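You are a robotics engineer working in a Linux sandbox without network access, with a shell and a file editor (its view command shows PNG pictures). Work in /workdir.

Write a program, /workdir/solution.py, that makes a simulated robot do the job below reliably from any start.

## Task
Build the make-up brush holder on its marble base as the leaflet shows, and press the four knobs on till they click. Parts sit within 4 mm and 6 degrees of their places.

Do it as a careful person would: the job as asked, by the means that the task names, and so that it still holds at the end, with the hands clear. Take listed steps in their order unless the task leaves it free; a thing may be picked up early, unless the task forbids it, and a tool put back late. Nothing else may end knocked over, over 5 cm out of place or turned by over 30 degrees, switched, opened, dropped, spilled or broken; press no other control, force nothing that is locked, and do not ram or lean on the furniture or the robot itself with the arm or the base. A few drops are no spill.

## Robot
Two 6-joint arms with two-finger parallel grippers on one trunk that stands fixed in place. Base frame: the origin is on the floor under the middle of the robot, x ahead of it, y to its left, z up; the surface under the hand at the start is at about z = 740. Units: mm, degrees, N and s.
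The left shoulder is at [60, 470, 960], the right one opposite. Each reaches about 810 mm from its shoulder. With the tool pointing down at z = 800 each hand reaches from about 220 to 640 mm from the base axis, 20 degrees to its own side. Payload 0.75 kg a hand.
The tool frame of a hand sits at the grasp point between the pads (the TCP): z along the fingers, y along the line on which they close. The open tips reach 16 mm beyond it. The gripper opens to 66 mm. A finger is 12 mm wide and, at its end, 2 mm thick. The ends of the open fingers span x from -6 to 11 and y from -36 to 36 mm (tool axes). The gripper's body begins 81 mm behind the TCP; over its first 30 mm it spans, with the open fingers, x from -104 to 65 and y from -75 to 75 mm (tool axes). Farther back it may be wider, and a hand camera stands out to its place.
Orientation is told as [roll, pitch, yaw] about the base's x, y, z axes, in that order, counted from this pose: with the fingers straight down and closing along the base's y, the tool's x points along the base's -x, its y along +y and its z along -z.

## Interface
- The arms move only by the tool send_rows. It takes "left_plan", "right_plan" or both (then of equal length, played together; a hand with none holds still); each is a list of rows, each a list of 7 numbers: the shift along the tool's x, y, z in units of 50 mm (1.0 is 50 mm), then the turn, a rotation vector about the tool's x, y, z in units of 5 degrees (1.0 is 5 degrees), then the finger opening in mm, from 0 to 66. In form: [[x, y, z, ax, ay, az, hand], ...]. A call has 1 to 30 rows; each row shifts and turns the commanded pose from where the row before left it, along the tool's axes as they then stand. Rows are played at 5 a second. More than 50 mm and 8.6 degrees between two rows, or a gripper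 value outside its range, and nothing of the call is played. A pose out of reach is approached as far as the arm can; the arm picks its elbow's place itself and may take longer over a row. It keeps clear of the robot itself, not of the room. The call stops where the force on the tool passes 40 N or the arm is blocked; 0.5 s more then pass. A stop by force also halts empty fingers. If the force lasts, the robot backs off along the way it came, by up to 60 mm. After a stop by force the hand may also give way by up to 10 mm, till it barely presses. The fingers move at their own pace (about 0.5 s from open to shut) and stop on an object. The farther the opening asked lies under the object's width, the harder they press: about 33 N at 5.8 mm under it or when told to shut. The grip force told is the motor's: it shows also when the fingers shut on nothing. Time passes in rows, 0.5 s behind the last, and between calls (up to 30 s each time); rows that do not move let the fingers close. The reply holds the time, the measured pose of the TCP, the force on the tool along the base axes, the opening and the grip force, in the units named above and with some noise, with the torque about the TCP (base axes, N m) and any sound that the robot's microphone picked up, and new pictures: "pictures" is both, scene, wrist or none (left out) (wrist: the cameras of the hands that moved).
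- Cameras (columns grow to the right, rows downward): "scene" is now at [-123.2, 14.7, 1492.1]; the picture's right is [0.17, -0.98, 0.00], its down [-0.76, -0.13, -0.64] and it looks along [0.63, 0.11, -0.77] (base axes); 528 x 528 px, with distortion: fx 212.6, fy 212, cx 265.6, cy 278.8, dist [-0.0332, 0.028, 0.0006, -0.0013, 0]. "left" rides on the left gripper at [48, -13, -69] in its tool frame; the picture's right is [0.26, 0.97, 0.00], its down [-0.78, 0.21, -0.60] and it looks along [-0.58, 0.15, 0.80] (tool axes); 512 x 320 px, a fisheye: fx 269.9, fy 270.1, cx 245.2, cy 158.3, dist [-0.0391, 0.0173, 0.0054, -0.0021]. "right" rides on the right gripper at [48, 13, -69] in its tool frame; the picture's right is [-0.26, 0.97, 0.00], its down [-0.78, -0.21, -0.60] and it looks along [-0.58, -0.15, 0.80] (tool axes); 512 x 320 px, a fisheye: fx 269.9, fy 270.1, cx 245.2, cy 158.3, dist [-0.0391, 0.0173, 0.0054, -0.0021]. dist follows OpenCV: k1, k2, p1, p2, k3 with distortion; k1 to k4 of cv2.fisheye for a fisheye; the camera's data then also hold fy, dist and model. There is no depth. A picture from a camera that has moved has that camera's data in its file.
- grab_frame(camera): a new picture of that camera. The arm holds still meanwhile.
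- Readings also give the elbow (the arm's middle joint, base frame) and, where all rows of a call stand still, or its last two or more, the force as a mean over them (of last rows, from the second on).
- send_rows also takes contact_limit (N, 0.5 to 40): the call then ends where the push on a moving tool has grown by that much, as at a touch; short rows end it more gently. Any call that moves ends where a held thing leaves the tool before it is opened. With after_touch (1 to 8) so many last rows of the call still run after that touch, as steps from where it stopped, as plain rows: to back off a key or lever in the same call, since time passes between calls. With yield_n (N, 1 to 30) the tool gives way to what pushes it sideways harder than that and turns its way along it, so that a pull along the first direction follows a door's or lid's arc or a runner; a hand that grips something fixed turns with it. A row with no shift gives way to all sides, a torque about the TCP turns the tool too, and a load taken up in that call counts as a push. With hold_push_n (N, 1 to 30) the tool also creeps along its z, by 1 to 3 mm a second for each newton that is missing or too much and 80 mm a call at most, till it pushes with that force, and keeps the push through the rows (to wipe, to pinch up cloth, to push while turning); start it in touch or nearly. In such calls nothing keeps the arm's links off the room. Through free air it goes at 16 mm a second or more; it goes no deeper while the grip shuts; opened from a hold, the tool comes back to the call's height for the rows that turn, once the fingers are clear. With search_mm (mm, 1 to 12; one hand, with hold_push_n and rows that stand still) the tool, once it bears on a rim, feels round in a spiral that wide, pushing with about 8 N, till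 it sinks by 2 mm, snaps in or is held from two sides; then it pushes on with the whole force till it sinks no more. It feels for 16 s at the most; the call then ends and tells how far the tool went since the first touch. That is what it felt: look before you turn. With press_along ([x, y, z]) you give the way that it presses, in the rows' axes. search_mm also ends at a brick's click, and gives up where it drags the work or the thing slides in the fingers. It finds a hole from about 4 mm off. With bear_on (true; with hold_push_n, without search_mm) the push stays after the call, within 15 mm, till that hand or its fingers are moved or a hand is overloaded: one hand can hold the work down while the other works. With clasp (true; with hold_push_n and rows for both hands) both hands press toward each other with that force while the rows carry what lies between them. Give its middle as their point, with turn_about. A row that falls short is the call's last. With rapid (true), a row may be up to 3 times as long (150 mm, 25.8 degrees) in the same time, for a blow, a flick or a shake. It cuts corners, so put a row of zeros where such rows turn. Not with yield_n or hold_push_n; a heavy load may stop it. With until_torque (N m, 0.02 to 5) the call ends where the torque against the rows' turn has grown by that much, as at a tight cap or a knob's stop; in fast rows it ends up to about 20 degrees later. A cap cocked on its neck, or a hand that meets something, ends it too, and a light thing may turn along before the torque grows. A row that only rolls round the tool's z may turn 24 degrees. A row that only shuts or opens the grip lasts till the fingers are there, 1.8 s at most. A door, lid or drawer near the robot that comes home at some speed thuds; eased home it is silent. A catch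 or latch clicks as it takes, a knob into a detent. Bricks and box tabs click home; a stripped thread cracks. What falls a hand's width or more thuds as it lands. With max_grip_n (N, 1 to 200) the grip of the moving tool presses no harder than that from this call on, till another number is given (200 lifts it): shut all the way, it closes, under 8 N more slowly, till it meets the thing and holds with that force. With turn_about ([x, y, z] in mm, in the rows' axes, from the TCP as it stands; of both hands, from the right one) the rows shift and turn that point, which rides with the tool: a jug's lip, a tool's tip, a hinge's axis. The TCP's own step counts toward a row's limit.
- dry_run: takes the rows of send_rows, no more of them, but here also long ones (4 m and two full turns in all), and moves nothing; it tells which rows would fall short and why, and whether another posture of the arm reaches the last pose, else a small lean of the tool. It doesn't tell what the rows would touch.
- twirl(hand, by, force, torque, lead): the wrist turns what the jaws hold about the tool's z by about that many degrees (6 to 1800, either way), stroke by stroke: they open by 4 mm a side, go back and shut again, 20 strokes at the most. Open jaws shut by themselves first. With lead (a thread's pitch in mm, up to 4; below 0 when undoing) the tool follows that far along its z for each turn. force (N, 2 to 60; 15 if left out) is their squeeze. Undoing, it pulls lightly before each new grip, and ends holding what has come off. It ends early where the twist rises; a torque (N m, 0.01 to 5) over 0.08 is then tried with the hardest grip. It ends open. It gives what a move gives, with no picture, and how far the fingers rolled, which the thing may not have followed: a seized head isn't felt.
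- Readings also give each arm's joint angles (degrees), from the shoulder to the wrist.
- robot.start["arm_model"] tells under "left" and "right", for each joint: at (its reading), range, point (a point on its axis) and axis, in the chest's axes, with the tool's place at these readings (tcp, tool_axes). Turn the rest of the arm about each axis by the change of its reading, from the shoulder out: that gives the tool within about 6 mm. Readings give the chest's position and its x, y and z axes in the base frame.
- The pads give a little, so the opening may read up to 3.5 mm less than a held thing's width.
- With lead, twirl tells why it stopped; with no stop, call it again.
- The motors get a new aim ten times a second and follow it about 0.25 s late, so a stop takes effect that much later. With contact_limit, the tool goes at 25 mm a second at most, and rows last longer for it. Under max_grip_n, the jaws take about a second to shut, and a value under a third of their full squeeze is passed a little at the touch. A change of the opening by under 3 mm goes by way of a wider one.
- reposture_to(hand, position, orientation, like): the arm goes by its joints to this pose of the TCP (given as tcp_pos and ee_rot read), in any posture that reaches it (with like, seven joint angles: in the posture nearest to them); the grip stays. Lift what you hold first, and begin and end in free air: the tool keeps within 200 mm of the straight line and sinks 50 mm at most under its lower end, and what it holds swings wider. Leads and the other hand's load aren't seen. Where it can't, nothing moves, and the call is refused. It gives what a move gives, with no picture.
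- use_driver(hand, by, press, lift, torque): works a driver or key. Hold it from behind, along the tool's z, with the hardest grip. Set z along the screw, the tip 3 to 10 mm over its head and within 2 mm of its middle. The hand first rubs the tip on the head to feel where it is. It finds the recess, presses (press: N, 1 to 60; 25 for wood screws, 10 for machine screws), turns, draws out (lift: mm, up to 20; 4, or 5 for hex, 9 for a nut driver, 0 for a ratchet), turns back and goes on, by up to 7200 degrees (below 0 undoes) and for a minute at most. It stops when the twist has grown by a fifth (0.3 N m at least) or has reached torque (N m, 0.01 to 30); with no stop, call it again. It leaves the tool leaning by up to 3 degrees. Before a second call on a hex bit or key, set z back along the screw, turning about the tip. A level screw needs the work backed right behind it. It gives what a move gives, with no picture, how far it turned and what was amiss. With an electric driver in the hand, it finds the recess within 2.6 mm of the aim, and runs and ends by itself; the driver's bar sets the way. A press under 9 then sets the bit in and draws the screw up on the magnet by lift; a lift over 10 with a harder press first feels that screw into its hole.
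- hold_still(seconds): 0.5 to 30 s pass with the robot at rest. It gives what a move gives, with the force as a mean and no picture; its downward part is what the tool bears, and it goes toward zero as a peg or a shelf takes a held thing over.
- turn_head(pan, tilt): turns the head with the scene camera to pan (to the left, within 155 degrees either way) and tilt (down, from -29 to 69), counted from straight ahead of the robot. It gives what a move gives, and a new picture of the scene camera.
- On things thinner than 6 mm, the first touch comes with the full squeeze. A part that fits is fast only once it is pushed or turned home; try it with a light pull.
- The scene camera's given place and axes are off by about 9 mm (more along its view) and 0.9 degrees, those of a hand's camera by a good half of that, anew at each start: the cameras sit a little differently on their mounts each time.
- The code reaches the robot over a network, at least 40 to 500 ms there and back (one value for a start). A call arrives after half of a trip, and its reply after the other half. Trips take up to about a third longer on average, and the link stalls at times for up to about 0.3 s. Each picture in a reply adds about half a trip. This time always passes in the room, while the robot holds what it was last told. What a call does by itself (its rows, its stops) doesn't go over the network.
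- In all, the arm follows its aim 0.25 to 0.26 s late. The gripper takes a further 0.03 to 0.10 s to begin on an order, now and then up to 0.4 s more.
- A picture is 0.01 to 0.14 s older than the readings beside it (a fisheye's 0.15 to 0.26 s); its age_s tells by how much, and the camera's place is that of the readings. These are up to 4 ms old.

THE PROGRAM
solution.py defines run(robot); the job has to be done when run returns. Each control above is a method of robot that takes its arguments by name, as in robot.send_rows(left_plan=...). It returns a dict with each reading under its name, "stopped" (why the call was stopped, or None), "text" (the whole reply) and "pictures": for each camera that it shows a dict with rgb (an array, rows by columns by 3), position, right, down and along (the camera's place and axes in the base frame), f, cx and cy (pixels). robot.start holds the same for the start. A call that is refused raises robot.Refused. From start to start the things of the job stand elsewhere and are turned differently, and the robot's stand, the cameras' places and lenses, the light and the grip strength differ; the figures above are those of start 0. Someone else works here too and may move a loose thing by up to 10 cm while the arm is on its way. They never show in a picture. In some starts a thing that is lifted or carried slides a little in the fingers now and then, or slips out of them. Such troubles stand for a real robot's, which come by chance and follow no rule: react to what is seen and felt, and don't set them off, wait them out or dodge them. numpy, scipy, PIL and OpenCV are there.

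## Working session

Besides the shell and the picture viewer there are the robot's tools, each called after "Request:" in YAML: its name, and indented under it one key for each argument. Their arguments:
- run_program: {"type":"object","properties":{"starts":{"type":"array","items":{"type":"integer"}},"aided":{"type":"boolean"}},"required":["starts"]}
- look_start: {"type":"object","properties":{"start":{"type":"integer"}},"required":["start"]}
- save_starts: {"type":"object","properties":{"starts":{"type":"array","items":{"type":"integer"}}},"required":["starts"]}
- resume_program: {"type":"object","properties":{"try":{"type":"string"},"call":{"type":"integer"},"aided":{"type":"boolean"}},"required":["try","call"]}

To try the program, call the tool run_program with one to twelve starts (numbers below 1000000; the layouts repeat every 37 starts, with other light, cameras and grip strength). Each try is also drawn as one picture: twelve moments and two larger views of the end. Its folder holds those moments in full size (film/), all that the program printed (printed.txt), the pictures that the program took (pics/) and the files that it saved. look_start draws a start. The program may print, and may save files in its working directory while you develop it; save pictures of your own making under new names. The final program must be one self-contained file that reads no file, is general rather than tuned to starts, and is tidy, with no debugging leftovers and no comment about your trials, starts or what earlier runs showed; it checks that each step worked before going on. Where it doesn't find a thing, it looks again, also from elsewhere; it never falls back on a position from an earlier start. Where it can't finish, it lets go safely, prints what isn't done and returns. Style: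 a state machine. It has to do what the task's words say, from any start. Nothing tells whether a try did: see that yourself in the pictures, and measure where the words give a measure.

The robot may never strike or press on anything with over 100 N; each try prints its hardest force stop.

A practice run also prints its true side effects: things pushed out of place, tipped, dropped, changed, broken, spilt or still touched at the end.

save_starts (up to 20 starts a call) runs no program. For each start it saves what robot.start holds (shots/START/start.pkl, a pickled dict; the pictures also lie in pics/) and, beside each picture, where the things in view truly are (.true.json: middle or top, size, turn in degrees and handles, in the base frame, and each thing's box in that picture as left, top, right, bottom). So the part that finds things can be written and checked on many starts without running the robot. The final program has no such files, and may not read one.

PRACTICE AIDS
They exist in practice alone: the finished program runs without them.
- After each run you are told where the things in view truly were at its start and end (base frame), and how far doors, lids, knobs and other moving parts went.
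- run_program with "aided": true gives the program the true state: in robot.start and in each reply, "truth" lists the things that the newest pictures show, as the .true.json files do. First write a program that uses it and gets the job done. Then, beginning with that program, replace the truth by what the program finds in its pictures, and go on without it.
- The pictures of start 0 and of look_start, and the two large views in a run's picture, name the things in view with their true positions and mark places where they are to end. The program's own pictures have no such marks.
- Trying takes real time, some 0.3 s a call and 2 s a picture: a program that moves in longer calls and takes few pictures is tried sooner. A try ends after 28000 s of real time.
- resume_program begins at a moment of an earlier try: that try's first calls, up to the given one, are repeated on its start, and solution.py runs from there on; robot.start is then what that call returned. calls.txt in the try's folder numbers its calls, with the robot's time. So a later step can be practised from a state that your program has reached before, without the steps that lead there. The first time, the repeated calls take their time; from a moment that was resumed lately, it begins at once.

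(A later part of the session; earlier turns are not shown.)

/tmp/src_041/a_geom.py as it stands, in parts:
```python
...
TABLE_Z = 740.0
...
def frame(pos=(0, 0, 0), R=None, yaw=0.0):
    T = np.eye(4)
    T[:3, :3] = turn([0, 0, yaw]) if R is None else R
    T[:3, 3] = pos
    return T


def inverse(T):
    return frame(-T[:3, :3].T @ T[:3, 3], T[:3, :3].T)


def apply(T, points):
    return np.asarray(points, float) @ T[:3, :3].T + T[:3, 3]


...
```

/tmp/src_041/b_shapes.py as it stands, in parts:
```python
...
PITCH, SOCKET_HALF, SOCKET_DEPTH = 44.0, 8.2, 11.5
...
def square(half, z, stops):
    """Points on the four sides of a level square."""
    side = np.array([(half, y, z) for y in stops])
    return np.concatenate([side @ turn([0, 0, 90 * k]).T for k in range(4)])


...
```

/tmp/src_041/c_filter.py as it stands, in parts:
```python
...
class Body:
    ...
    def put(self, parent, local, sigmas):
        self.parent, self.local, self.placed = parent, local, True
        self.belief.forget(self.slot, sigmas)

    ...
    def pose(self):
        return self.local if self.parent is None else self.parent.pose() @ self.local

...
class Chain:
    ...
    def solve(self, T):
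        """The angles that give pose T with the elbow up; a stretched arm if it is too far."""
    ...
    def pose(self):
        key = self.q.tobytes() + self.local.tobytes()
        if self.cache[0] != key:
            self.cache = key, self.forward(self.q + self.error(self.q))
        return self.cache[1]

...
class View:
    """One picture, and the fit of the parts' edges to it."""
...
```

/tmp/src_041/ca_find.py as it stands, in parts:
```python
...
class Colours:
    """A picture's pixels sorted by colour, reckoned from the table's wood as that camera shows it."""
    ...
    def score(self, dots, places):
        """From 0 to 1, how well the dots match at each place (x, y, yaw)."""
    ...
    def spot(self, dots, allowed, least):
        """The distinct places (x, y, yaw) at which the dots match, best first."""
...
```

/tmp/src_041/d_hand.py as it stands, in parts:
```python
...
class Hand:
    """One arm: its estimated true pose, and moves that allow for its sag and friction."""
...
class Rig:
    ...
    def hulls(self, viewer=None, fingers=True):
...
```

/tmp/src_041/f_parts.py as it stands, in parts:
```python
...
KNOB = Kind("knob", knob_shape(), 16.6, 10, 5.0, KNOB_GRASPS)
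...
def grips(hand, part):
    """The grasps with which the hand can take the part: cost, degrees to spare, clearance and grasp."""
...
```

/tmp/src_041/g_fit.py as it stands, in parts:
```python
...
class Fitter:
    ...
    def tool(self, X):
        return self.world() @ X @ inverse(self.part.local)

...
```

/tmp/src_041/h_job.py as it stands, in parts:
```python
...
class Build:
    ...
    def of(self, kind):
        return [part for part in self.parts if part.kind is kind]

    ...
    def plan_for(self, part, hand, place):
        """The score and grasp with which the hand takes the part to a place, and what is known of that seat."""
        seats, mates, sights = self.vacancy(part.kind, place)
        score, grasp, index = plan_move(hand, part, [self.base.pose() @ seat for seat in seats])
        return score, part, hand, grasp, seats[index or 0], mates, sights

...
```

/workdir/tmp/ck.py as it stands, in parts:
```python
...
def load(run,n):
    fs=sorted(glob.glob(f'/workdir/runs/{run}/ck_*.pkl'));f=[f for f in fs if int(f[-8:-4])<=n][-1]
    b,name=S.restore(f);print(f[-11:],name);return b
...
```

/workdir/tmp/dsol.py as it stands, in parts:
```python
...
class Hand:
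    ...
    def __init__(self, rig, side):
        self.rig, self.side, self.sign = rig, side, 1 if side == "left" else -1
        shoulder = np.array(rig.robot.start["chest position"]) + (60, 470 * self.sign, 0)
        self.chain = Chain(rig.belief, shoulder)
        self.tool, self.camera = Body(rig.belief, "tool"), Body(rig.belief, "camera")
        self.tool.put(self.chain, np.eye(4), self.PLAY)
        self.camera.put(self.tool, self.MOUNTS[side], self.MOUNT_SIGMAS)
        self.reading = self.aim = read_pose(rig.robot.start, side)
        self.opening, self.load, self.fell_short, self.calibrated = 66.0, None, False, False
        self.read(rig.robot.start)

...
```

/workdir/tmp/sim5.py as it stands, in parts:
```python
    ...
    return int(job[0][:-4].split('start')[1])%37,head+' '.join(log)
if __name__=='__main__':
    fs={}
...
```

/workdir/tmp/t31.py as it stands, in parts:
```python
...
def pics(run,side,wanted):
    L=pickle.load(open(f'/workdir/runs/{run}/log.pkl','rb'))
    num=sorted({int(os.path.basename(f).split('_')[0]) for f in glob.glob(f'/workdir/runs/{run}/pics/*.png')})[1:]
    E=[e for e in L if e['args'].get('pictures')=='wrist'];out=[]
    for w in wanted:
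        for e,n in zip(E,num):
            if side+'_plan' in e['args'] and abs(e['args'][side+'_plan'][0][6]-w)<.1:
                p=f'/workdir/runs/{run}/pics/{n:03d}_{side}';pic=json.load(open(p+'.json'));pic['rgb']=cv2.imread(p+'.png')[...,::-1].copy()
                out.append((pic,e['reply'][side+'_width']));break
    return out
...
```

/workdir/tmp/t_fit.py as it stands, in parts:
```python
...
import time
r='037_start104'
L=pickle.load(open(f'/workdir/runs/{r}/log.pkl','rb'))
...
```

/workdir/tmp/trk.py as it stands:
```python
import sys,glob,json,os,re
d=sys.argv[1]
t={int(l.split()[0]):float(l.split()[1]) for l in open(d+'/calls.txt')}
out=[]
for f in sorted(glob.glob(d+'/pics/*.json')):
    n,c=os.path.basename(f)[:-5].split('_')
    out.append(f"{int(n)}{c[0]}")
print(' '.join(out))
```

View /workdir/runs/041_start1153/film.png

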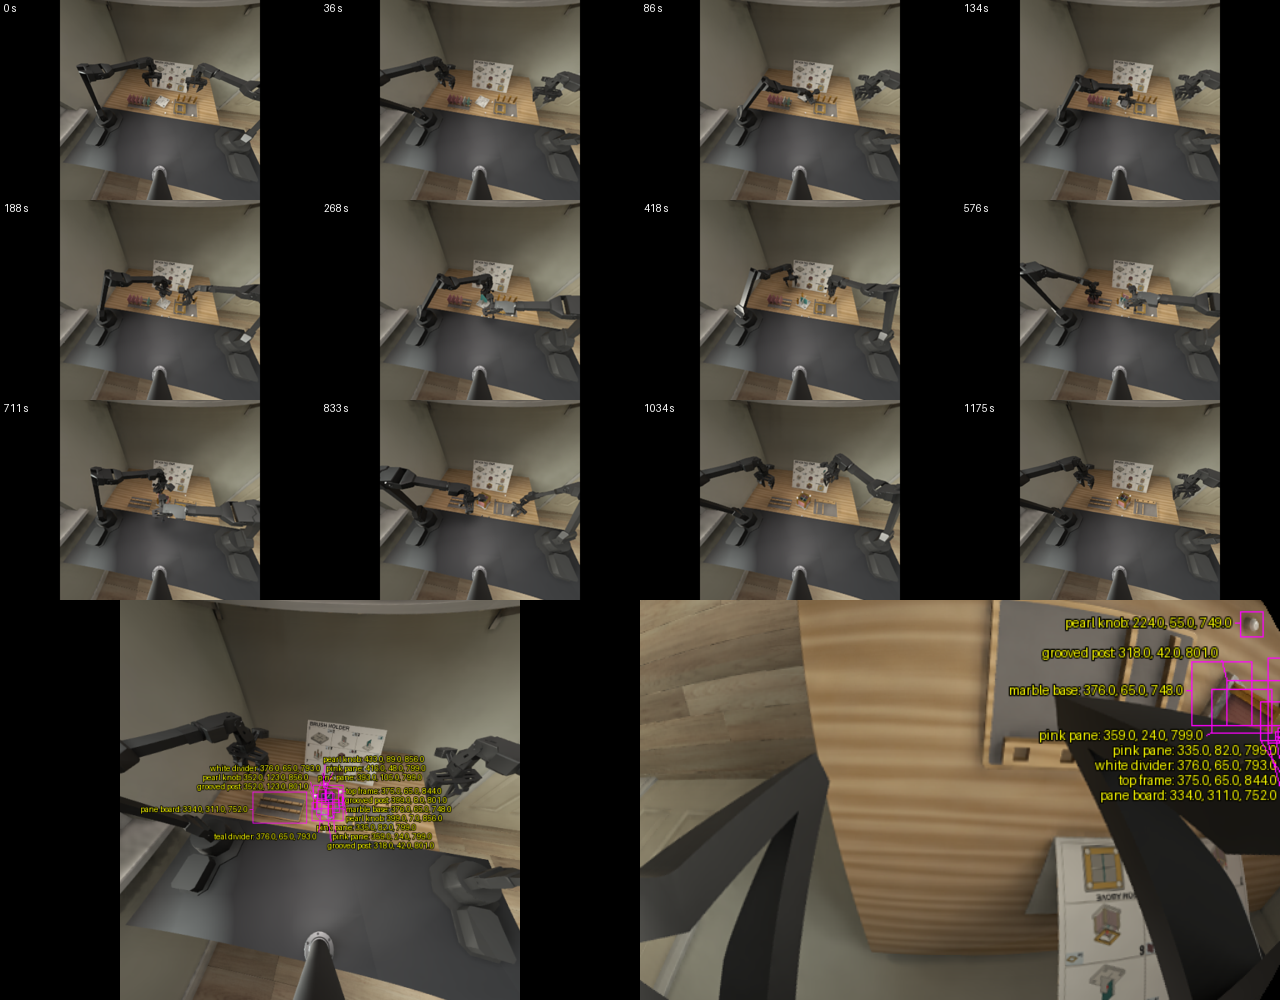

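View /workdir/runs/041_start1146/film.png

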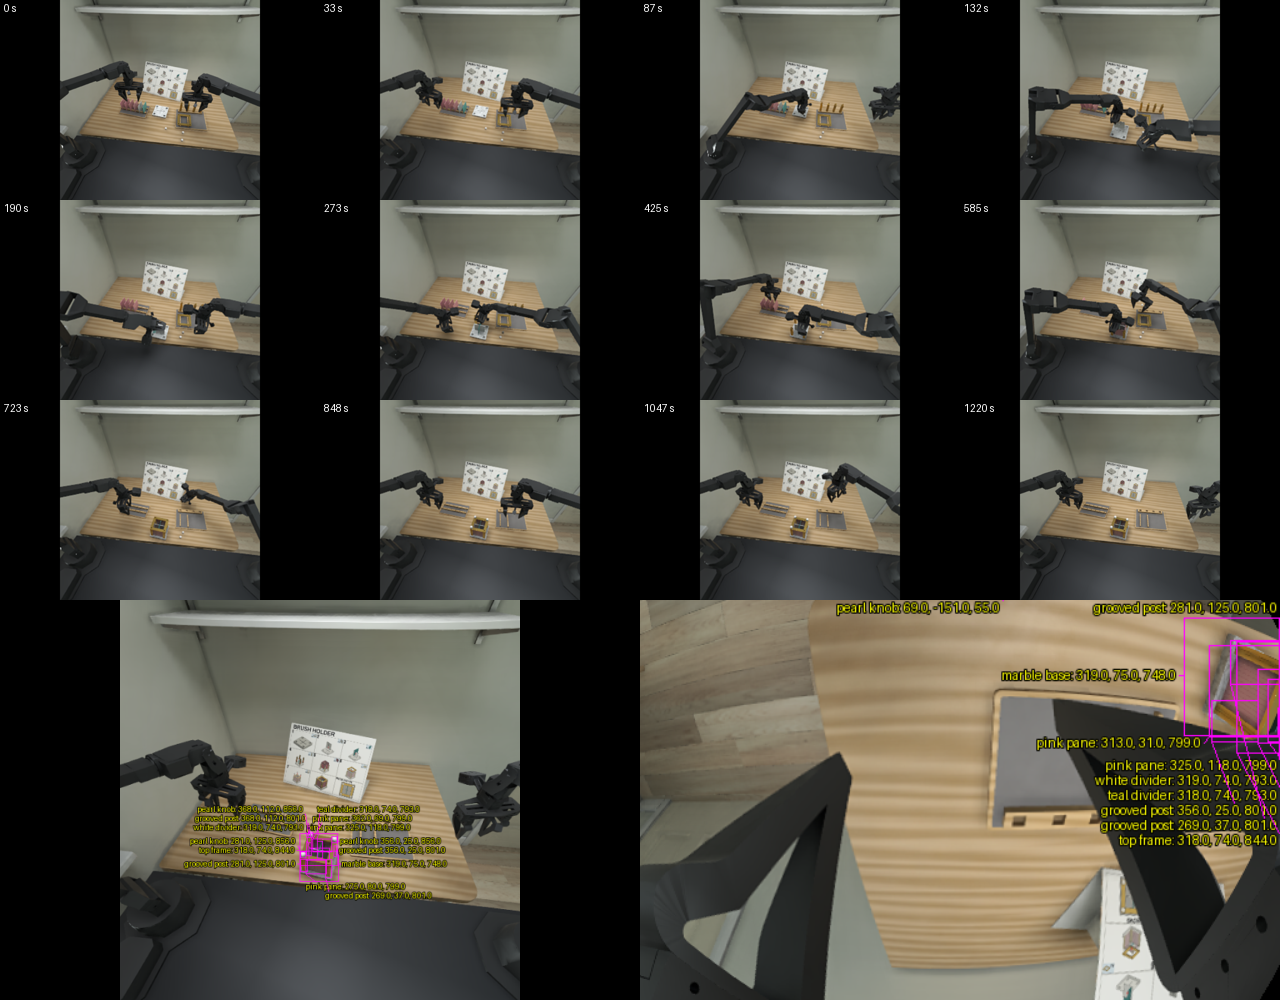

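```bash
cd /workdir; cat src/e_plan.py src/f_parts.py
```

```text
# ---------------------------------------------------------------- finding room for the arms

def cloud_of(hulls, spacing):
    """Points spread over the edges and diagonals of convex pieces."""
    points = [np.linspace(a, b, int(norm(b - a) / spacing) + 2)
              for hull in map(np.array, hulls) for k, a in enumerate(hull) for b in hull[:k]]
    points = np.concatenate(points)
    return points[np.unique(np.round(points / (0.7 * spacing)), axis=0, return_index=True)[1]]


def skin_of(box, margin, spacing):
    """Points spread over the faces of a box that has been widened by a margin."""
    low, high = np.min(box, 0) - margin, np.max(box, 0) + margin
    ticks = [np.linspace(a, b, int((b - a) / spacing) + 2) for a, b in zip(low, high)]
    grid = np.array(list(itertools.product(*ticks)))
    return grid[((grid == low) | (grid == high)).any(1)]


BODY_BOXES = np.array([(np.min(hull, 0), np.max(hull, 0)) for hull in BODY_HULLS], float)
BODY_CLOUD = np.concatenate([skin_of(box, 7.0, 18.0) for box in BODY_BOXES])
FINGER_CLOUD = np.r_[cloud_of(FINGER_HULLS[:1], 7.0), cloud_of(FINGER_HULLS[1:], 16.0)]


def hand_cloud(width):
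    finger = FINGER_CLOUD + (0, width / 2, 0)
    return np.r_[finger, finger * (1, -1, 1), BODY_CLOUD]


def distance_to(boxes, points):
    """The least distance from points to boxes; inside them it is below 0."""
    outside = np.maximum(boxes[:, None, 0] - points, points - boxes[:, None, 1])
    return (np.linalg.norm(np.maximum(outside, 0), axis=-1) + np.minimum(outside.max(-1), 0)).min()


def clearance(points, things, enough=40.0):
    """The least distance from the points to the things."""
    least = enough
    for thing in things:
        T = thing.pose()
        span = apply(T, corners_of(*thing.shape.span()))
        near = points[((points > span.min(0) - least) & (points < span.max(0) + least)).all(1)]
        if len(near):
            least = min(least, distance_to(np.array(thing.shape.boxes, float), apply(inverse(T), near)))
    return least


@functools.cache
def surface(shape):
    return np.concatenate([skin_of(box, 0.0, 11.0) for box in shape.boxes])


def body_gap(T, things):
    """The clearance of the gripper's body from the parts, which could pass between the points of its cloud."""
    near = [thing for thing in things if isinstance(thing, Part) and norm(thing.place() - T[:3, 3]) < 280]
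    points = [apply(inverse(T) @ thing.pose(), surface(thing.shape)) for thing in near]
    return distance_to(BODY_BOXES, np.concatenate(points)) - 5 if near else np.inf


def arm_spheres(hand, T):
    """Centres and radii of balls that hold the forearm and the hand."""
    _, joints, _ = hand.chain.walk(hand.chain.solve(T))
    on_hand = np.array([(0, 0, -160, 42), (0, 0, -110, 45), (0, -50, -95, 36), (0, 50, -95, 36), (-72, 0, -108, 48),
                        (45, 0, -78, 38), (0, -30, -50, 38), (0, 30, -50, 38), (0, -22, -5, 26), (0, 22, -5, 26)])
    forearm = np.c_[np.linspace(joints[2], joints[3], 7), np.full(7, 50.0)]
    return np.r_[forearm, np.c_[apply(T, on_hand[:, :3]), on_hand[:, 3]]]


def arm_gap(first, second):
    apart = np.linalg.norm(first[:, None, :3] - second[None, :, :3], axis=-1)
    return (apart - first[:, None, 3] - second[None, :, 3]).min()


def ease(hand, T):
    """How many degrees the arm has to spare at this pose; below 0 it is out of reach."""
    q = hand.angles(T)
    return min((q - hand.chain.LOWEST).min(), (hand.chain.HIGHEST - q).min())


def room(T, width, things, load=None):
    """The clearance that a hand, and its load, have at this pose."""
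    points = hand_cloud(width)
    if load is not None:
        points = np.r_[points, apply(load.local, load.shape.cloud())]
    points = apply(T, points)
    height = points[:, 2].min() - TABLE_Z
    return min(clearance(points, things), body_gap(T, things), height + 4, 1.5 * height + 2.5)


# Rise, pull towards the shoulder, and the share of the way at each end that does nothing else.
DETOURS = ((0, 0, 0), (40, 0, 0), (40, 0, 0.2), (40, 50, 0), (90, 0, 0), (90, 0, 0.25), (90, 50, 0), (130, 0, 0.25),
           (90, 110, 0), (150, 60, 0), (150, 30, 0.25), (150, 130, 0), (180, 70, 0.25), (220, 160, 0), (230, 110, 0.25))


def route(hand, goal):
    """Joint readings that lead to a true pose, over or round what is in the way; None if there are none."""
    rig, chain = hand.rig, hand.chain
    other, things = rig.other(hand), rig.obstacles(hand.load)
    spheres = arm_spheres(other, other.pose())
    if arm_gap(arm_spheres(hand, goal), spheres) < 0:
        return None
    start, end = chain.q, hand.angles(goal)
    count = max(2, norm(gap(hand.pose(), goal)[:3]) / 22, abs(end - start).max() / 6)

    def margin(T):
        return min(room(T, hand.width, things, hand.load), arm_gap(arm_spheres(hand, T), spheres))

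    ends = [(T, min(margin(T) - 1, 10)) for T in (hand.pose(), goal)]

    def safe(q, enough):
        T = chain.forward(q + chain.error(q))
        wanted = min(least + 0.25 * norm(gap(E, T) * (1, 1, 0, 2, 2, 2)) for E, least in ends)
        return q[2] > min(22, start[2] - 1) and q[4] > min(8, start[4] - 1) and margin(T) > min(wanted, enough)

    for enough, (rise, pull, wait) in itertools.product((22, 11), DETOURS):
        path = []
        for t in np.linspace(0, 1, int(count / (1 - wait) + norm([rise, pull]) / 14) + 1)[1:]:
            s = np.clip((t - wait) / (1 - 2 * wait), 0, 1)
            T = chain.forward(start + (3 - 2 * s) * s * s * (end - start))
            inward = unit((chain.shoulder - T[:3, 3]) * (1, 1, 0))
            height = min(1, min(t, 1 - t) / (wait or 0.25))
            path.append(chain.solve(shifted(T, height * rise * UP + height ** 3 * pull * inward)))
            if not safe(path[-1], enough):
                break
        else:
            if hand.can_play(path):
                return path
    return None


def rest_pose(hand):
    return frame(hand.chain.shoulder + (240, -130 * hand.sign, 60), hand_axes(-15 * hand.sign))


def give_way(hand):
    """Draws an empty hand back to its own side. False if it cannot go, or is there already."""
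    out = hand.load is None and norm(hand.pose()[:2, 3] - hand.chain.shoulder[:2]) > 300
    path = out and route(hand, rest_pose(hand))
    if path:
        hand.play(path)
    return bool(path)


def travel(hand, goal):
    """Takes the hand through free air to a true pose; the other arm gives way if it has to."""
    path = route(hand, goal) or give_way(hand.rig.other(hand)) and route(hand, goal)
    if not path:
        raise Trouble(f"no free way for the {hand.side} arm")
    hand.play(path)


def sight_pose(hand, target, heading, tilt, distance, off_axis=42.0):
    """The tool's pose from which its camera sees the target between the open fingers."""
    R, eye = hand_axes(heading, tilt), hand.camera.local[:3, 3]
    line = unit(np.array([-np.sin(off_axis * RAD), -eye[1] / 110, np.cos(off_axis * RAD)]))
    return frame(target - R @ (eye + distance * line), R)


def lookouts(hand, points, distance, pitch, avoid=(), merit=None):
    """Poses from which the hand's camera sees the points, clear of the other arm's poses; best first."""
    rig, target = hand.rig, np.mean(points, 0)
    other, things = rig.other(hand), rig.obstacles(hand.load)
    taken = [arm_spheres(other, T) for T in (other.pose(), *avoid)]
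    outward, options = bearing(target - hand.chain.shoulder), []
    for swing in range(-105, 106, 15):
        for steeper in (-10, 0, 10, 20, 32):
            for farther in (0, 30, 70, 120, 200):
                view = 90 - pitch - steeper
                off_axis = min(42.0, max(view + 5, 25))
                T = sight_pose(hand, target, outward + swing, view - off_axis, distance + farther, off_axis)
                eye = (T @ hand.camera.local)[:3, 3]
                score = -abs(steeper) / 20 - farther / 50 - abs(swing) / 200 + (merit(eye) if merit else 0)
                options.append((norm(gap(hand.pose(), T)[:3]) / 400 - score, len(options), T, eye))
    heapq.heapify(options)
    while options:
        cost, index, T, eye = heapq.heappop(options)
        if eye is None:
            if min(arm_gap(arm_spheres(hand, T), spheres) for spheres in taken) > 25:
                if room(T, 66.0, things, hand.load) > 25:
                    yield T
        elif ease(hand, T) > 3:
            heapq.heappush(options, (cost + 4 * blocked(eye, points, things).mean(), index, T, None))


def away_from(eyes):
    """A merit for lookouts that favours a new side."""
    return lambda eye: min([220] + [norm(eye - other) for other in eyes]) / 60


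def go_look(hand, points, distance, pitch, avoid=(), merit=None):
    """Takes the hand, wide open, to where it sees the points."""
    for T in itertools.islice(lookouts(hand, np.reshape(points, (-1, 3)), distance, pitch, avoid, merit), 0, 12, 2):
        if norm(gap(hand.pose(), T)[:3]) < 8 and norm(gap(hand.pose(), T)[3:]) < 3:
            return
        path = route(hand, T)
        if path:
            hand.opening = 66.0
            hand.play(path)
            return
    if not give_way(hand.rig.other(hand)):
        raise Trouble(f"no place from which the {hand.side} hand can look")
    go_look(hand, points, distance, pitch, avoid, merit)


def make_way(hand, *poses):
    """Draws the other hand back if its arm is too near to these poses."""
    other = hand.rig.other(hand)
    if min(arm_gap(arm_spheres(hand, T), arm_spheres(other, other.pose())) for T in poses) < 25:
        travel(other, rest_pose(other))


def backed(T, distance):
    return T @ raised(-distance)


def let_go(hand, distance=45.0):
    """Takes the strain off the arm, opens the fingers a little and draws them back, or up if the arm is stretched."""
    hand.load = None
    with contextlib.suppress(Trouble):
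        hand.glide(hand.pose(), free=False)
    hand.grip(min(66.0, max(hand.opening, hand.width + 12)))
    ends = backed(hand.pose(), distance), shifted(hand.pose(), distance * UP)
    hand.glide(max(ends, key=lambda T: min(ease(hand, T), 0)), step=7, free=False)


# ---------------------------------------------------------------- the parts and how they are held

QUARTERS = (0, 90, 180, 270)
TILTS = (0, 15, 25, 32, 39, 46)
STEEP_TILTS = (-75, -60, -53, 46, 53, 60, 75, 90)  # for parts that lie on their sides
FLAT_TILTS = (-135, -120, -105, -90, 105, 120, 135)  # for those that can only be moved to a better place
POST_TOP = POST_BODY - SOCKET_DEPTH
PIN_LENGTH = POST_HEIGHT - POST_BODY
KNOB_DOUBT = np.array([4, 4, 0.6, 0, 0, 8])


class Kind:
    """A sort of part.

    width is what the fingers read on it, entry the length of its way into the seat and slack how
    high it may stand there; need is the share of its edges that must show.
    Grasps are pairs of a cost and the tool's pose in the part's frame.
    """

    def __init__(self, name, shape, width, entry, slack, grasps):
        self.name, self.shape, self.width, self.entry, self.slack = name, shape, width, entry, slack
        self.opening, self.need = 22.0 if width < 5 else 32.0, 0.3 if shape.faint > 0.07 else 0.24
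        self.grasps = sorted(grasps, key=lambda option: option[0])


class Part(Body):
    def __init__(self, rig, kind):
        super().__init__(rig.belief, kind.name, kind.shape)
        self.kind, self.seat, self.origin, self.studies = kind, None, None, 0
        rig.things.append(self)

    def centre(self):
        return apply(self.pose(), np.mean(self.shape.span(), 0))

    def go_back(self):
        """Is taken to be where it was picked up."""
        self.put(*self.origin, [0.6, 0.6, 0.3, 1.0, 1.0, 1.0])


def pinch(point, heading, tilt, pad=(4, 0, 16)):
    """The tool's pose with a point of its pads, by default the tip, at the given point."""
    return frame(point, hand_axes(heading, tilt)) @ frame(-np.array(pad))


def plate_grasps(height, offset):
    return [(0.2 * abs(tilt), frame(yaw=yaw) @ pinch((-offset, 0, height - 19), 0, tilt))
            for yaw in (0, 180) for tilt in (0, -12, 12, -24, 24)]


DIVIDER_GRASPS = plate_grasps(80, 19)
POST_GRASPS = [(0.15 * (tilt + z - 70), pinch((0, 0, z), yaw, tilt, (3, 0, 7)))
               for yaw in QUARTERS for tilt in TILTS for z in (60, 70, 82)]
POST_GRASPS += [(0.2 * abs(tilt) + 2, pinch((0, 0, z), yaw, tilt, (3, 0, 11.5)))
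                for yaw in QUARTERS for tilt in STEEP_TILTS + FLAT_TILTS for z in (52, 66, 80)]
FRAME_GRASPS = [(0.15 * tilt, frame(yaw=yaw) @ pinch((0, 45.5 * side, -3), 0, tilt, (5, 0, 16)))
                for yaw in QUARTERS for side in (-1, 1) for tilt in TILTS]
FRAME_GRASPS += [(0.15 * abs(tilt) + 20, frame(yaw=yaw) @ pinch((x, 45.5 * side, 3), 0, tilt, (3, 0, 9)))
                 for yaw in QUARTERS for side in (-1, 1) for x in (-18, 0, 18) for tilt in (-46, -32, 32, 46, 53)]
KNOB_GRASPS = [(0.15 * tilt, pinch((0, 0, 3.5 + tilt / 30), yaw, tilt, (3, 0, 15)))
               for yaw in range(0, 360, 20) for tilt in TILTS]
KNOB_GRASPS += [(0.2 * abs(tilt) + 2, pinch((0, 0, 8.4), yaw, tilt, (3, 0, 12.5)))
                for yaw in range(0, 360, 20) for tilt in STEEP_TILTS + FLAT_TILTS]
KNOB_GRASPS += [(28, frame((0, 0, 8.5), hand_axes(yaw, 90) @ turn([0, 0, roll])) @ frame((-3, 0, -12.5)))
                for yaw in range(0, 360, 10) for roll in (-90, 90)]
BASE_GRASPS = [(0.3 * tilt, frame(yaw=yaw) @ pinch((56.1, y, -6), heading, tilt))
               for yaw in QUARTERS for y in (-PITCH, PITCH) for heading in (-90, 90) for tilt in (0, 12, 24)]

BASE = Kind("marble base", base_shape(), 7.4, 0, 0, BASE_GRASPS)
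WHITE = Kind("white divider", plate_shape(DIVIDER_SIZE, OFF_WHITE, GREY, (40, 80), 0.05), 2.0, 4, 2.3, DIVIDER_GRASPS)
TEAL = Kind("teal divider", plate_shape(DIVIDER_SIZE, OFF_TEAL, GREEN, (0, 40)), 2.0, 80, 2.3, DIVIDER_GRASPS)
POST = Kind("post", post_shape(), 15.2, SOCKET_DEPTH, 4.0, POST_GRASPS)
PANE = Kind("pink pane", plate_shape(PANE_SIZE, OFF_PINK, PINK), 2.0, 100, 4.0, plate_grasps(83, 18))
FRAME = Kind("top frame", frame_shape(), 16.4, PIN_LENGTH, 3.5, FRAME_GRASPS)
KNOB = Kind("knob", knob_shape(), 16.6, 10, 5.0, KNOB_GRASPS)
PLATES = (WHITE, TEAL, PANE)


def lying(part, floor, heading):
    """The pose of a post or knob that lies with its middle over a point of the floor, its head along heading."""
    half = KNOB_RADIUS if part.kind is KNOB else POST_HALF
    return frame(floor + half * UP, yaw=heading) @ frame(R=turn([0, 90, 0])) @ frame(-np.mean(part.shape.span(), 0))


def grips(hand, part):
    """The grasps with which the hand can take the part: cost, degrees to spare, clearance and grasp."""
    things, reserve = hand.rig.obstacles(part), 7 * (lean_of(part.pose()) > 45)  # its heading is less sure if it lies
    for cost, grasp in part.kind.grasps:
        G = part.pose() @ grasp
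        if G[2, 2] < -0.5 and abs(G[2, 1]) < (0.8 if part.kind is FRAME else 0.6):
            spare = min(ease(hand, G) - reserve, ease(hand, shifted(G, 60 * UP)) + 5, 18)
            free = spare > 0 and min(6, *(room(backed(G, back), part.kind.opening, things) for back in (0, 25, 50)))
            if spare > 0 and free > -0.5:
                yield cost + 15 * abs(G[2, 1]), spare, free, grasp


def plan_move(hand, part, seats, options=None):
    """The best score, grasp and number of a seat (a world pose) for taking the part to one of the seats."""
    kind, things, best = part.kind, hand.rig.obstacles(part), (-np.inf, None, None)
    for cost, spare, free, grasp in grips(hand, part) if options is None else options:
        if lean_of(part.pose()) < 5 and 17 - cost < best[0]:
            break
        for index, seat in enumerate(seats if 0.6 * spare + free - cost > best[0] else []):
            X = seat @ grasp
            both = min(spare, ease(hand, X), ease(hand, shifted(X, (kind.entry + 12) * UP)) + 3)
            score = 0.6 * both - cost - abs(hand.angles(X)[5]) / 60
            if both > 0 and score + free > best[0]:
                least = min(free, room(X, kind.width + 10, things))
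                if kind is KNOB and X[2, 3] > 820:  # pressing it on takes room under the gripper's body
                    body = apply(X, BODY_CLOUD)
                    least = min(least, clearance(body, things if X[2, 0] > 0 else [hand.rig.deck]) - 12)
                if least > -0.5 and score + least > best[0]:
                    best = score + least, grasp, index
    return best


def stages(part, spot):
    """The ways in which the part can be left on a spot of the table, each as a list of like poses."""
    if part.kind is KNOB:
        yield [frame(spot, yaw=yaw) for yaw in range(0, 360, 40)]
    if part.kind is POST or part.kind is KNOB and lean_of(part.pose()) > 45:
        for heading in range(0, 360, 30):
            yield [lying(part, spot, heading) @ frame(yaw=yaw) for yaw in QUARTERS]
    if part.kind is FRAME:
        yield [frame(spot, yaw=yaw) for yaw in range(0, 360, 30)]


def sight(hand, part, doubt):
    """Checks with the hand's camera that the part is still there, and finds just where."""
    view, = hand.rig.look(hand)
    colours = Colours(view, hand.rig.woods)
    if part.kind is KNOB:
        return sight_knob(colours, part)
    guesses = [guess(part, k * np.array([1, 1, 0.3, 0.5, 0.5, 0.6]), frame(part.centre())) for k in (doubt, 4)]
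    if not confirm([view], part, guesses, need=0.64 if part.kind is BASE else 0.3) or colours.shows(part) is False:
        raise Gone(part)


def sight_knob(colours, knob):
    """One picture may cast doubt on how a knob rests, but the less so the more often it has been studied."""
    guesses = [guess(knob, KNOB_DOUBT, frame(knob.centre()))] + (knob_guesses(knob) if knob.studies < 2 else [])
    number = confirm([colours.view], knob, guesses, enough=0.72, bias=0.15 * knob.studies - 0.05)
    if not number:
        raise Gone(knob)
    if number > 1 or not knob.studies and colours.shows(knob) is False:
        raise Unclear("the knob may lie on its side")


def knob_guesses(knob):
    """Guesses that a knob stands, or lies in one of the directions in which it is not thought to."""
    middle, now = knob.centre(), knob.pose()
    floor = middle - (8.0 if lean_of(now) < 45 else KNOB_RADIUS) * UP
    poses = [frame(floor)] + [lying(knob, floor, heading) for heading in range(0, 360, 30)]
    return [guess(knob, KNOB_DOUBT, frame(middle), inverse(now) @ T) for T in poses if T[:3, 2] @ now[:3, 2] < 0.9]


def reach_for(hand, part, grasp, opening, near):
    """Brings the open fingers round the part, with a look from afar and one from near."""
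    make_way(hand, part.pose() @ grasp, backed(part.pose() @ grasp, 60))
    hand.opening = opening + 14
    travel(hand, backed(part.pose() @ grasp, 60))
    sight(hand, part, 1.0)
    if ease(hand, part.pose() @ grasp) < -3:
        raise Awkward(f"the {part.name} is out of reach")
    hand.opening = opening
    hand.glide(backed(part.pose() @ grasp, near))
    sight(hand, part, 0.3)
    hand.settle(backed(part.pose() @ grasp, near), slack=(near / 15, 2.5))
    hand.glide(part.pose() @ grasp, step=near / 4)


def close_on(hand, part):
    hand.grip(0, 3)
    if not hand.holds(part.kind) or part.kind is KNOB and hand.width < KNOB.width - 0.9:  # held by its dome
        raise Trouble(f"the fingers missed the {part.name}")
    hand.load = part


def pick(hand, part, grasp):
    """Takes the part and lifts it clear."""
    reach_for(hand, part, grasp, part.kind.opening, 28)
    hand.settle(part.pose() @ grasp, slack=(1.2, 1.5), tries=2)
    close_on(hand, part)
    offset = twist_of(inverse(hand.pose()) @ part.pose() @ grasp) * (1, 0, 1, 0, part.kind is not KNOB, 0)
    part.origin = part.parent, part.local
    part.put(hand.tool, twist(offset) @ inverse(grasp), np.zeros(6))
    part.loosen([0.8, 0.25, 0.8, 0.6, 1.5, 0.6], about=hand.pose())
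    start = hand.pose()
    hand.play([hand.angles(shifted(start, z * UP)) for z in (3, 7, 12, 18, 26, 36, 45)], free=False)


def set_down(hand, T):
    """Lowers the load to a pose and leaves it there."""
    part = hand.load
    above = shifted(T, 25 * UP) @ inverse(part.local)
    make_way(hand, above, T @ inverse(part.local))
    travel(hand, above)
    hand.settle(above)
    hand.glide(shifted(T, -2.5 * UP) @ inverse(part.local), step=4, free=False)
    part.put(None, shifted(T, (part.place() - T[:3, 3]) * (1, 1, 0)), np.zeros(6))
    part.loosen([2, 2, 0.5, 0.1, 0.1, 1], frame(part.place()))
    let_go(hand)
```

```bash
cd /workdir; python tmp/pm.py 041_start1153 5 0.62 50l 54l 58l 60l 75l 78l 560l 562l 590l 593l 598r 635l 638l 643r 646r 649r 653r 656r 659r 662r 665l 668l 671l 674l 677l 680l 685r 688r 691r 697l; cp tmp/m.jpg tmp/m1.jpg; python tmp/trk.py runs/041_start1146 | tr ' ' '\n' | awk '$0+0>470' | tr '\n' ' '; echo; awk '$1>=575' runs/041_start1153/calls.txt | awk '{printf "%s:%s%s ",$1,$2,substr($4,1,1)}'; grep -n "def knobs" -A32 src/ca_find.py
```

```text
472l 472r 478l 478r 481r 483r 491l 491r 493l 493r 497l 497r 503l 503r 506r 511r 514r 516r 525l 525r 528l 528r 533l 533r 538l 538r 541r 543r 553l 553r 556l 556r 561l 561r 566l 566r 569r 571r 581l 581r 584l 584r 588l 588r 593l 593r 598l 601l 606r 610r 613r 616r 619r 622r 625r 628l 631l 634l 637l 640l 643l 648r 652r 655r 658r 661r 664r 667r 672l 675l 678l 681l 684l 687l 692r 696r 699r 702r 705r 708r 711r 714l 717l 720l 723l 726l 729l 734r 737r 740r 744r 747r 750r 753r 758l 761l 764l 767l 770l 773l 778r 781r 784r 787r 791r 794r 797r 800l 803l 806l 809l 812l 815l 820r 823r 826r 829r 832r 835r 839r 842l 845l 848l 851l 854l 857l 862r 865r 868r 871r 874r 877r 880r 885l 888l 892l 895l 898l 901l 906r 909r 912r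 915r 918r 921r 924r 927l 930l 933l 936l 
575:1002.7d 576:1007.6s 577:1007.9d 578:1012.3s 579:1013.3s 580:1013.9d 581:1016.5s 582:1017.5s 583:1018.1d 584:1020.9s 585:1021.2d 586:1022.7s 587:1023.7s 588:1024.4d 589:1027.2s 590:1028.2s 591:1028.7d 592:1030.0s 593:1031.0s 594:1031.6d 595:1034.4s 596:1035.4s 597:1036.0d 598:1038.8s 599:1039.8s 600:1040.4d 601:1042.8s 602:1043.8s 603:1044.4d 604:1047.3s 605:1048.3s 606:1048.8d 607:1051.6s 608:1052.6s 609:1053.2d 610:1055.7s 611:1056.8s 612:1057.3d 613:1060.2s 614:1061.2s 615:1061.7d 616:1064.1s 617:1065.1s 618:1065.8d 619:1068.2s 620:1069.2s 621:1069.8d 622:1072.6s 623:1073.6s 624:1074.2d 625:1076.8s 626:1077.1d 627:1079.1s 628:1080.1s 629:1080.7d 630:1083.3s 631:1084.3s 632:1084.8d 633:1086.3s 634:1087.3s 635:1090.6d 636:1094.1s 637:1094.5d 638:1097.5s 639:1098.5s 640:1101.9s 641:1102.4d 642:1106.1s 643:1107.2s 644:1107.7d 645:1110.4s 646:1111.4s 647:1112.0d 648:1115.0s 649:1115.3d 650:1116.9s 651:1117.9s 652:1118.4d 653:1121.3s 654:1122.2s 655:1122.8d 656:1124.0s 657:1125.0s 658:1125.6d 659:1128.5s 660:1129.5s 661:1130.2d 662:1133.0s 663:1134.0s 664:1134.5d 665:1136.9s 666:1137.9s 667:1138.5d 668:1141.2s 669:1142.3s 670:1143.0d 671:1146.0s 672:1147.0s 673:1147.7d 674:1150.1s 675:1151.2s 676:1151.8d 677:1154.7s 678:1155.7s 679:1156.3d 680:1158.6s 681:1159.7s 682:1160.3d 683:1164.3s 684:1165.4s 685:1168.7d 686:1171.8s 687:1172.1d 688:1174.7s 99:    def knobs(self, shape):
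100-        """The places (x, y) of small pale things with no pale thing beside them."""
101-        return self.spot(shape.dots + (0, 0, TABLE_Z + 3, 0, 0), None, 0.88)[:, :2]
102-
103-    def table(self):
104-        """Points of bare table."""
105-        values, seen = self.read(TABLE_CELLS, WOOD)
106-        bare = cv2.morphologyEx((seen & (values > 0.7)).astype(np.uint8), cv2.MORPH_OPEN, np.ones((5, 5), np.uint8))
107-        return TABLE_CELLS[bare > 0][:, :2]
108-
109-    def brinks(self):
110-        """For each line, at how many points the wood ends in something darker or greyer, and how many show."""
111-        y = np.arange(-450, 560, 12.0)
112-        points = np.stack(np.broadcast_arrays(BRINKS[:, :1] + BRINKS[:, 1:] * y, y, TABLE_Z), -1)
113-        inner, outer = points + (7, 0, 0), points - (7, 0, 0)
114-        wood, seen = self.read(inner, WOOD)
115-        seen &= self.read(outer, WOOD)[1]
116-        step = sample(self.logs, self.view.pixels(inner)) - sample(self.logs, self.view.pixels(outer))
117-        return np.array([(ramp(step @ (3, 0, -2), 0.1, 0.35) * wood * seen).sum(1), seen.sum(1)])
118-
119-
120-def distinct(places, apart, most):
121-    kept = []
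122-    while len(places) and len(kept) < most:
123-        kept.append(places[0])
124-        places = places[np.linalg.norm(places[:, :2] - places[0, :2], axis=1) > apart]
125-    return np.reshape(kept, (-1, 3))
126-
127-
128-def open_dots(view, body, members):
129-    """The coloured dots of a thing and of what it holds, less those that were hidden where it last stood."""
130-    pieces, dots = [body, *members], []
131-    for piece in pieces:
```

View /workdir/tmp/m1.jpg

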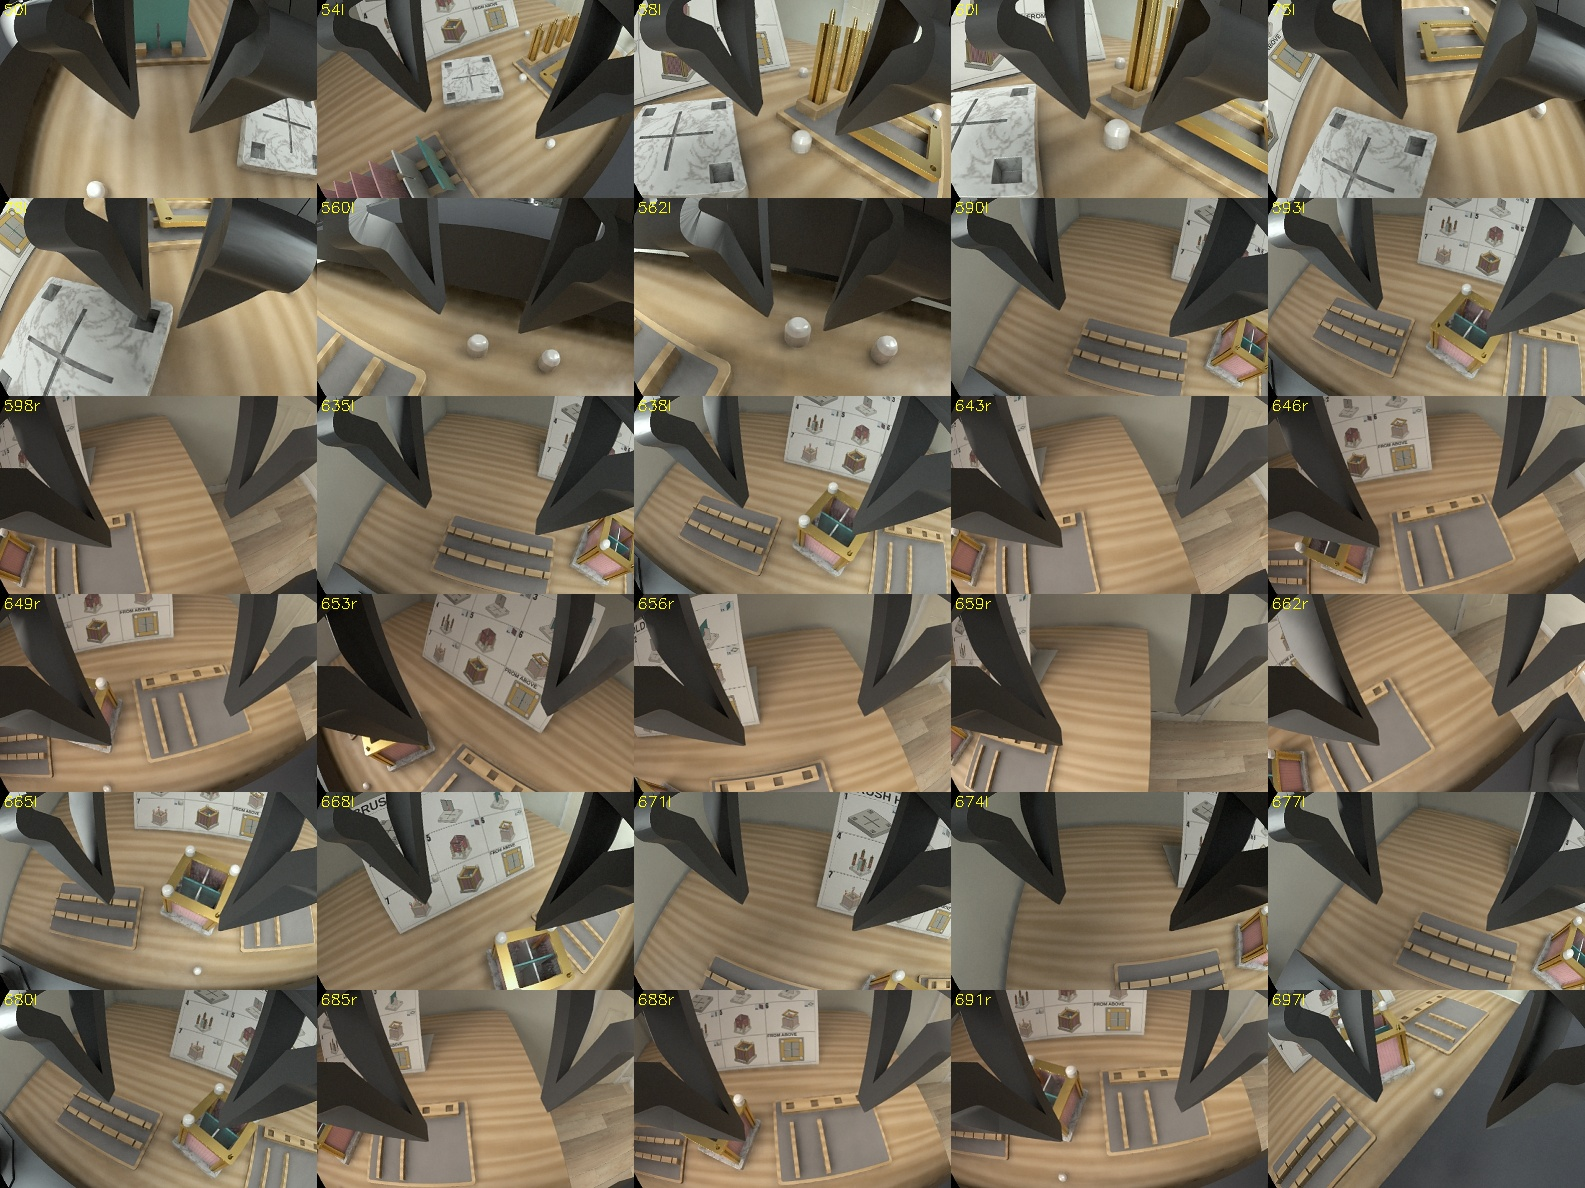

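```bash
cd /workdir; python tmp/pm.py 041_start1146 5 0.62 481r 483r 497r 503r 506r 511r 514r 516r 525r 528r 533r 541r 543r 553r 569r 571r 581r 598l 601l 606r; cp tmp/m.jpg tmp/m2.jpg; awk '$1>=455 && $1<=480' runs/041_start1146/calls.txt | awk '{printf "%s:%s%s ",$1,$2,substr($4,1,1)}'; sed -n 1,98p src/ca_find.py; ls -d runs/03[5-7]* | tr '\n' ' '
cat > tmp/t53.py <<'EOF'
from ck import *
r='037_start104'
b=load(r,9999)
def view(run,n,side):
    p=f'/workdir/runs/{run}/pics/{n:03d}_{side}'
    pic=json.load(open(p+'.json'));pic['rgb']=cv2.imread(p+'.png')[...,::-1].copy()
    h=getattr(b.rig,side);h.chain.local=np.zeros(10);h.tool.local=np.eye(4);h.camera.local=Hand.MOUNTS[side].copy();h.width=66.
    C=frame(np.array(pic['position']),np.c_[pic['right'],pic['down'],pic['along']])
    h.chain.q=h.chain.solve(C@inverse(h.camera.local))
    v=View(pic,h.camera,[],b.rig.hulls(h));return v
b.base.local=frame((376,65,757),yaw=-113)
b.board.local=frame((435,-165,TABLE_Z),yaw=0)
b.rack.local=frame((332,213,TABLE_Z),yaw=0)
if __name__=='__main__':
  print([(p.name,p.seat is not None) for p in b.parts[-5:]],b.board.pose()[:3,3])
  for n,s in((50,'left'),(54,'left'),(649,'right'),(665,'left'),(691,'right'),(697,'left'),(701,'left'),(704,'left'),(715,'right'),(734,'left'),(743,'left')):
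    v=view('041_start1153',n,s);c=Colours(v,[])
    pl=c.spot(KNOB.shape.dots+(0,0,TABLE_Z+3,0,0),None,0.6)
    print(n,s,[(p[:2].round().tolist(),round(float(c.score(KNOB.shape.dots+(0,0,TABLE_Z+3,0,0),p[None])[0]),2)) for p in pl[:5]])
  k=b.of(KNOB)[-1]
  for h in b.rig.hands:h.load=None
  for xy in((224,55),(215,50),(235,60),(205,45),(263,30)):
    k.seat=None;k.put(None,frame((*xy,TABLE_Z)),np.zeros(6))
    print(xy,[len(list(grips(h,k))) for h in b.rig.hands])
    for pl in square(PITCH,0,(PITCH,)):
        print('   ',apply(b.base.pose(),pl).round(),[round(b.plan_for(k,h,pl)[0],1) for h in b.rig.hands])
EOF
cd tmp; timeout 100 python t53.py
```

```text
455:691.7d 456:698.4s 457:699.2s 458:699.8d 459:702.8s 460:703.0d 461:705.2s 462:706.0s 463:708.7d 464:711.0s 465:711.8s 466:713.4s 467:714.2s 468:716.0s 469:717.5s 470:719.5s 471:719.9d 472:723.3s 473:723.5d 474:727.7s 475:728.5s 476:729.9s 477:730.7s 478:731.5s 479:732.7s 480:733.5s 

# ---------------------------------------------------------------- finding things by their colours

TABLE_CELLS = np.concatenate(np.meshgrid(np.arange(150, 800, 8.0), np.arange(-600, 600, 8.0), [TABLE_Z]), -1)
# Lines that may be the table's near edge: x at y = 0, and slope.
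BRINKS = np.array(list(itertools.product(np.arange(165, 322, 3.0), np.linspace(-0.06, 0.06, 9))))


def ramp(x, zero, one):
    return np.clip((x - zero) / (one - zero), 0, 1)


def wood_among(samples):
    """The table's colour: the commonest among the warmer samples, since the floor and the boards are greyer."""
    warmth = samples[:, 0] - samples[:, 2]
    middle = np.percentile(warmth, 80)
    for _ in range(3):
        alike = abs(warmth - middle) < 0.1
        middle = np.median(warmth[alike])
    return np.median(samples[alike], 0)


class Colours:
    """A picture's pixels sorted by colour, reckoned from the table's wood as that camera shows it."""

    def __init__(self, view, woods):
        self.view = view
        logs = self.logs = np.log(cv2.GaussianBlur(view.image, (0, 0), 0.7) + 6)
        if view.camera not in woods:
            uv = view.pixels(TABLE_CELLS[20:-20, 20:-12])
            woods[view.camera] = wood_among(sample(logs, uv)[sample(view.hidden, uv, True, 1) == 0])
        red, light, blue = np.moveaxis(logs - woods[view.camera], -1, 0)
        red, blue = red - light, blue - light
        grey = ramp(abs(red + 0.18), 0.17, 0.09) * ramp(blue, 0.08, 0.17)
        maps = [ramp(blue, -0.12, -0.26), ramp(red, 0.0, 0.1) * ramp(blue, 0.08, 0.17), ramp(red, -0.26, -0.4), grey,
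                grey * ramp(light, -0.1, 0.2), ramp(np.hypot(red, blue), 0.12, 0.08) * ramp(light, -0.6, -0.4)]
        self.maps = np.dstack(maps) * (view.hidden == 0)[..., None]
        self.glare = (light > 0.15) & (red < -0.04)
        self.smooth = np.dstack([cv2.GaussianBlur(m, (0, 0), 1.3) for m in maps])

    def read(self, points, tints):
        """How much each point shows its colour, and whether it is in the picture."""
        u, v, inside = self.view.cells(points)
        return self.smooth[v, u, tints], inside & (self.view.hidden[v, u] == 0)

    def score(self, dots, places):
        """From 0 to 1, how well the dots match at each place (x, y, yaw)."""
        xy = places[:, :1] + 1j * places[:, 1:2] + np.exp(1j * RAD * places[:, 2:]) * (dots[:, 0] + 1j * dots[:, 1])
        points = np.stack([xy.real, xy.imag, np.broadcast_to(dots[:, 2], xy.shape)], -1)
        values, seen = self.read(points, dots[:, 3].astype(int))
        weights = dots[:, 4]
        match = np.where(seen, values, np.where(weights > 0, 0.45, 0.25)) @ weights
        return match / weights[weights > 0].sum()

    def shows(self, body):
        """Whether the picture has the body's colour where it should be; None if that place is hidden."""
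        dots = body.shape.dots[body.shape.dots[:, 4] > 0]
        points = apply(body.pose(), dots[:, :3])
        values, seen = self.read(points, np.where(dots[:, 3] == PALE, GREY, dots[:, 3]).astype(int))
        seen &= ~blocked(self.view.camera.place(), points, [b for b in self.view.bodies if b is not body])
        return bool(values[seen].mean() > 0.3) if seen.sum() > 1 else None

    def shows_most(self, bodies):
        """Whether most of the bodies show, and of two sorts: a row of like things would match in several places."""
        shown = [body.shape for body in bodies if self.shows(body)]
        return len(shown) >= 0.6 * len(bodies) and len(set(shown)) >= min(2, len({body.shape for body in bodies}))

    def seeds(self, dots, count):
        """Random places that put one of the dots on a pixel of its colour."""
        rng, C, places = self.view.rng, self.view.camera.pose(), [np.zeros((0, 3))]
        marks = dots[dots[:, 4] > 0]
        for tint in np.unique(marks[:, 3]):
            pixels = np.argwhere(self.maps[..., int(tint)] > 0.5)[:, ::-1]
            if len(pixels):
                dot = rng.choice(marks[marks[:, 3] == tint], count)
                ray = rays(self.view.pic, rng.choice(pixels, count)) @ C[:3, :3].T
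                hit = C[:3, 3] + ray * ((dot[:, 2] - C[2, 3]) / np.minimum(ray[:, 2], -0.01))[:, None]
                yaw = rng.uniform(-180, 180, count)
                xy = hit[:, 0] + 1j * hit[:, 1] - np.exp(1j * RAD * yaw) * (dot[:, 0] + 1j * dot[:, 1])
                places.append(np.c_[xy.real, xy.imag, yaw])
        return np.concatenate(places)

    def spot(self, dots, allowed, least):
        """The distinct places (x, y, yaw) at which the dots match, best first."""
        places = self.seeds(dots, 16000)
        places = places[(abs(places[:, :2] - (520, 0)) < (380, 640)).all(1)]
        places = (places if allowed is None else places[allowed(places)])[:12000]
        places = distinct(places[np.argsort(-self.score(dots, places))][:1500], 12.0, 60)
        if not len(places):
            return places
        for width in (8.0, 6.0, 4.0, 3.0, 2.0, 1.0):
            steps = self.view.rng.normal(0, width, (16, 3)) * (1, 1, 0.7) * (np.arange(16) > 0)[:, None]
            tried = places[:, None] + steps
            scores = self.score(dots, tried.reshape(-1, 3)).reshape(-1, 16)
            places, best = tried[np.arange(len(places)), scores.argmax(1)], scores.max(1)
        return distinct(places[np.argsort(-best)][:(best > least).sum()], 16.0, 12)

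runs/035_start104 runs/035_start22 runs/035_start30 runs/035_start57 runs/035_start58 runs/035_start59 runs/035_start60 runs/035_start61 runs/035_start62 runs/035_start63 runs/035_start67 runs/035_start96 runs/036_start96 runs/037_start104 runs/037_start133 runs/037_start141 runs/037_start182 runs/037_start30 runs/037_start58 runs/037_start64 runs/037_start65 runs/037_start66 runs/037_start67 runs/037_start68 runs/037_start95 ck_0608.pkl fetch
[('top frame', True), ('knob', True), ('knob', True), ('knob', True), ('knob', True)] [ 435. -165.  740.]
Traceback (most recent call last):
  File "/workdir/tmp/t53.py", line 17, in <module>
    v=view('041_start1153',n,s);c=Colours(v,[])
                                  ~~~~~~~^^^^^^
  File "/workdir/tmp/dsol.py", line 844, in __init__
    woods[view.camera] = wood_among(sample(logs, uv)[sample(view.hidden, uv, True, 1) == 0])
    ~~~~~^^^^^^^^^^^^^
TypeError: list indices must be integers or slices, not Body
```

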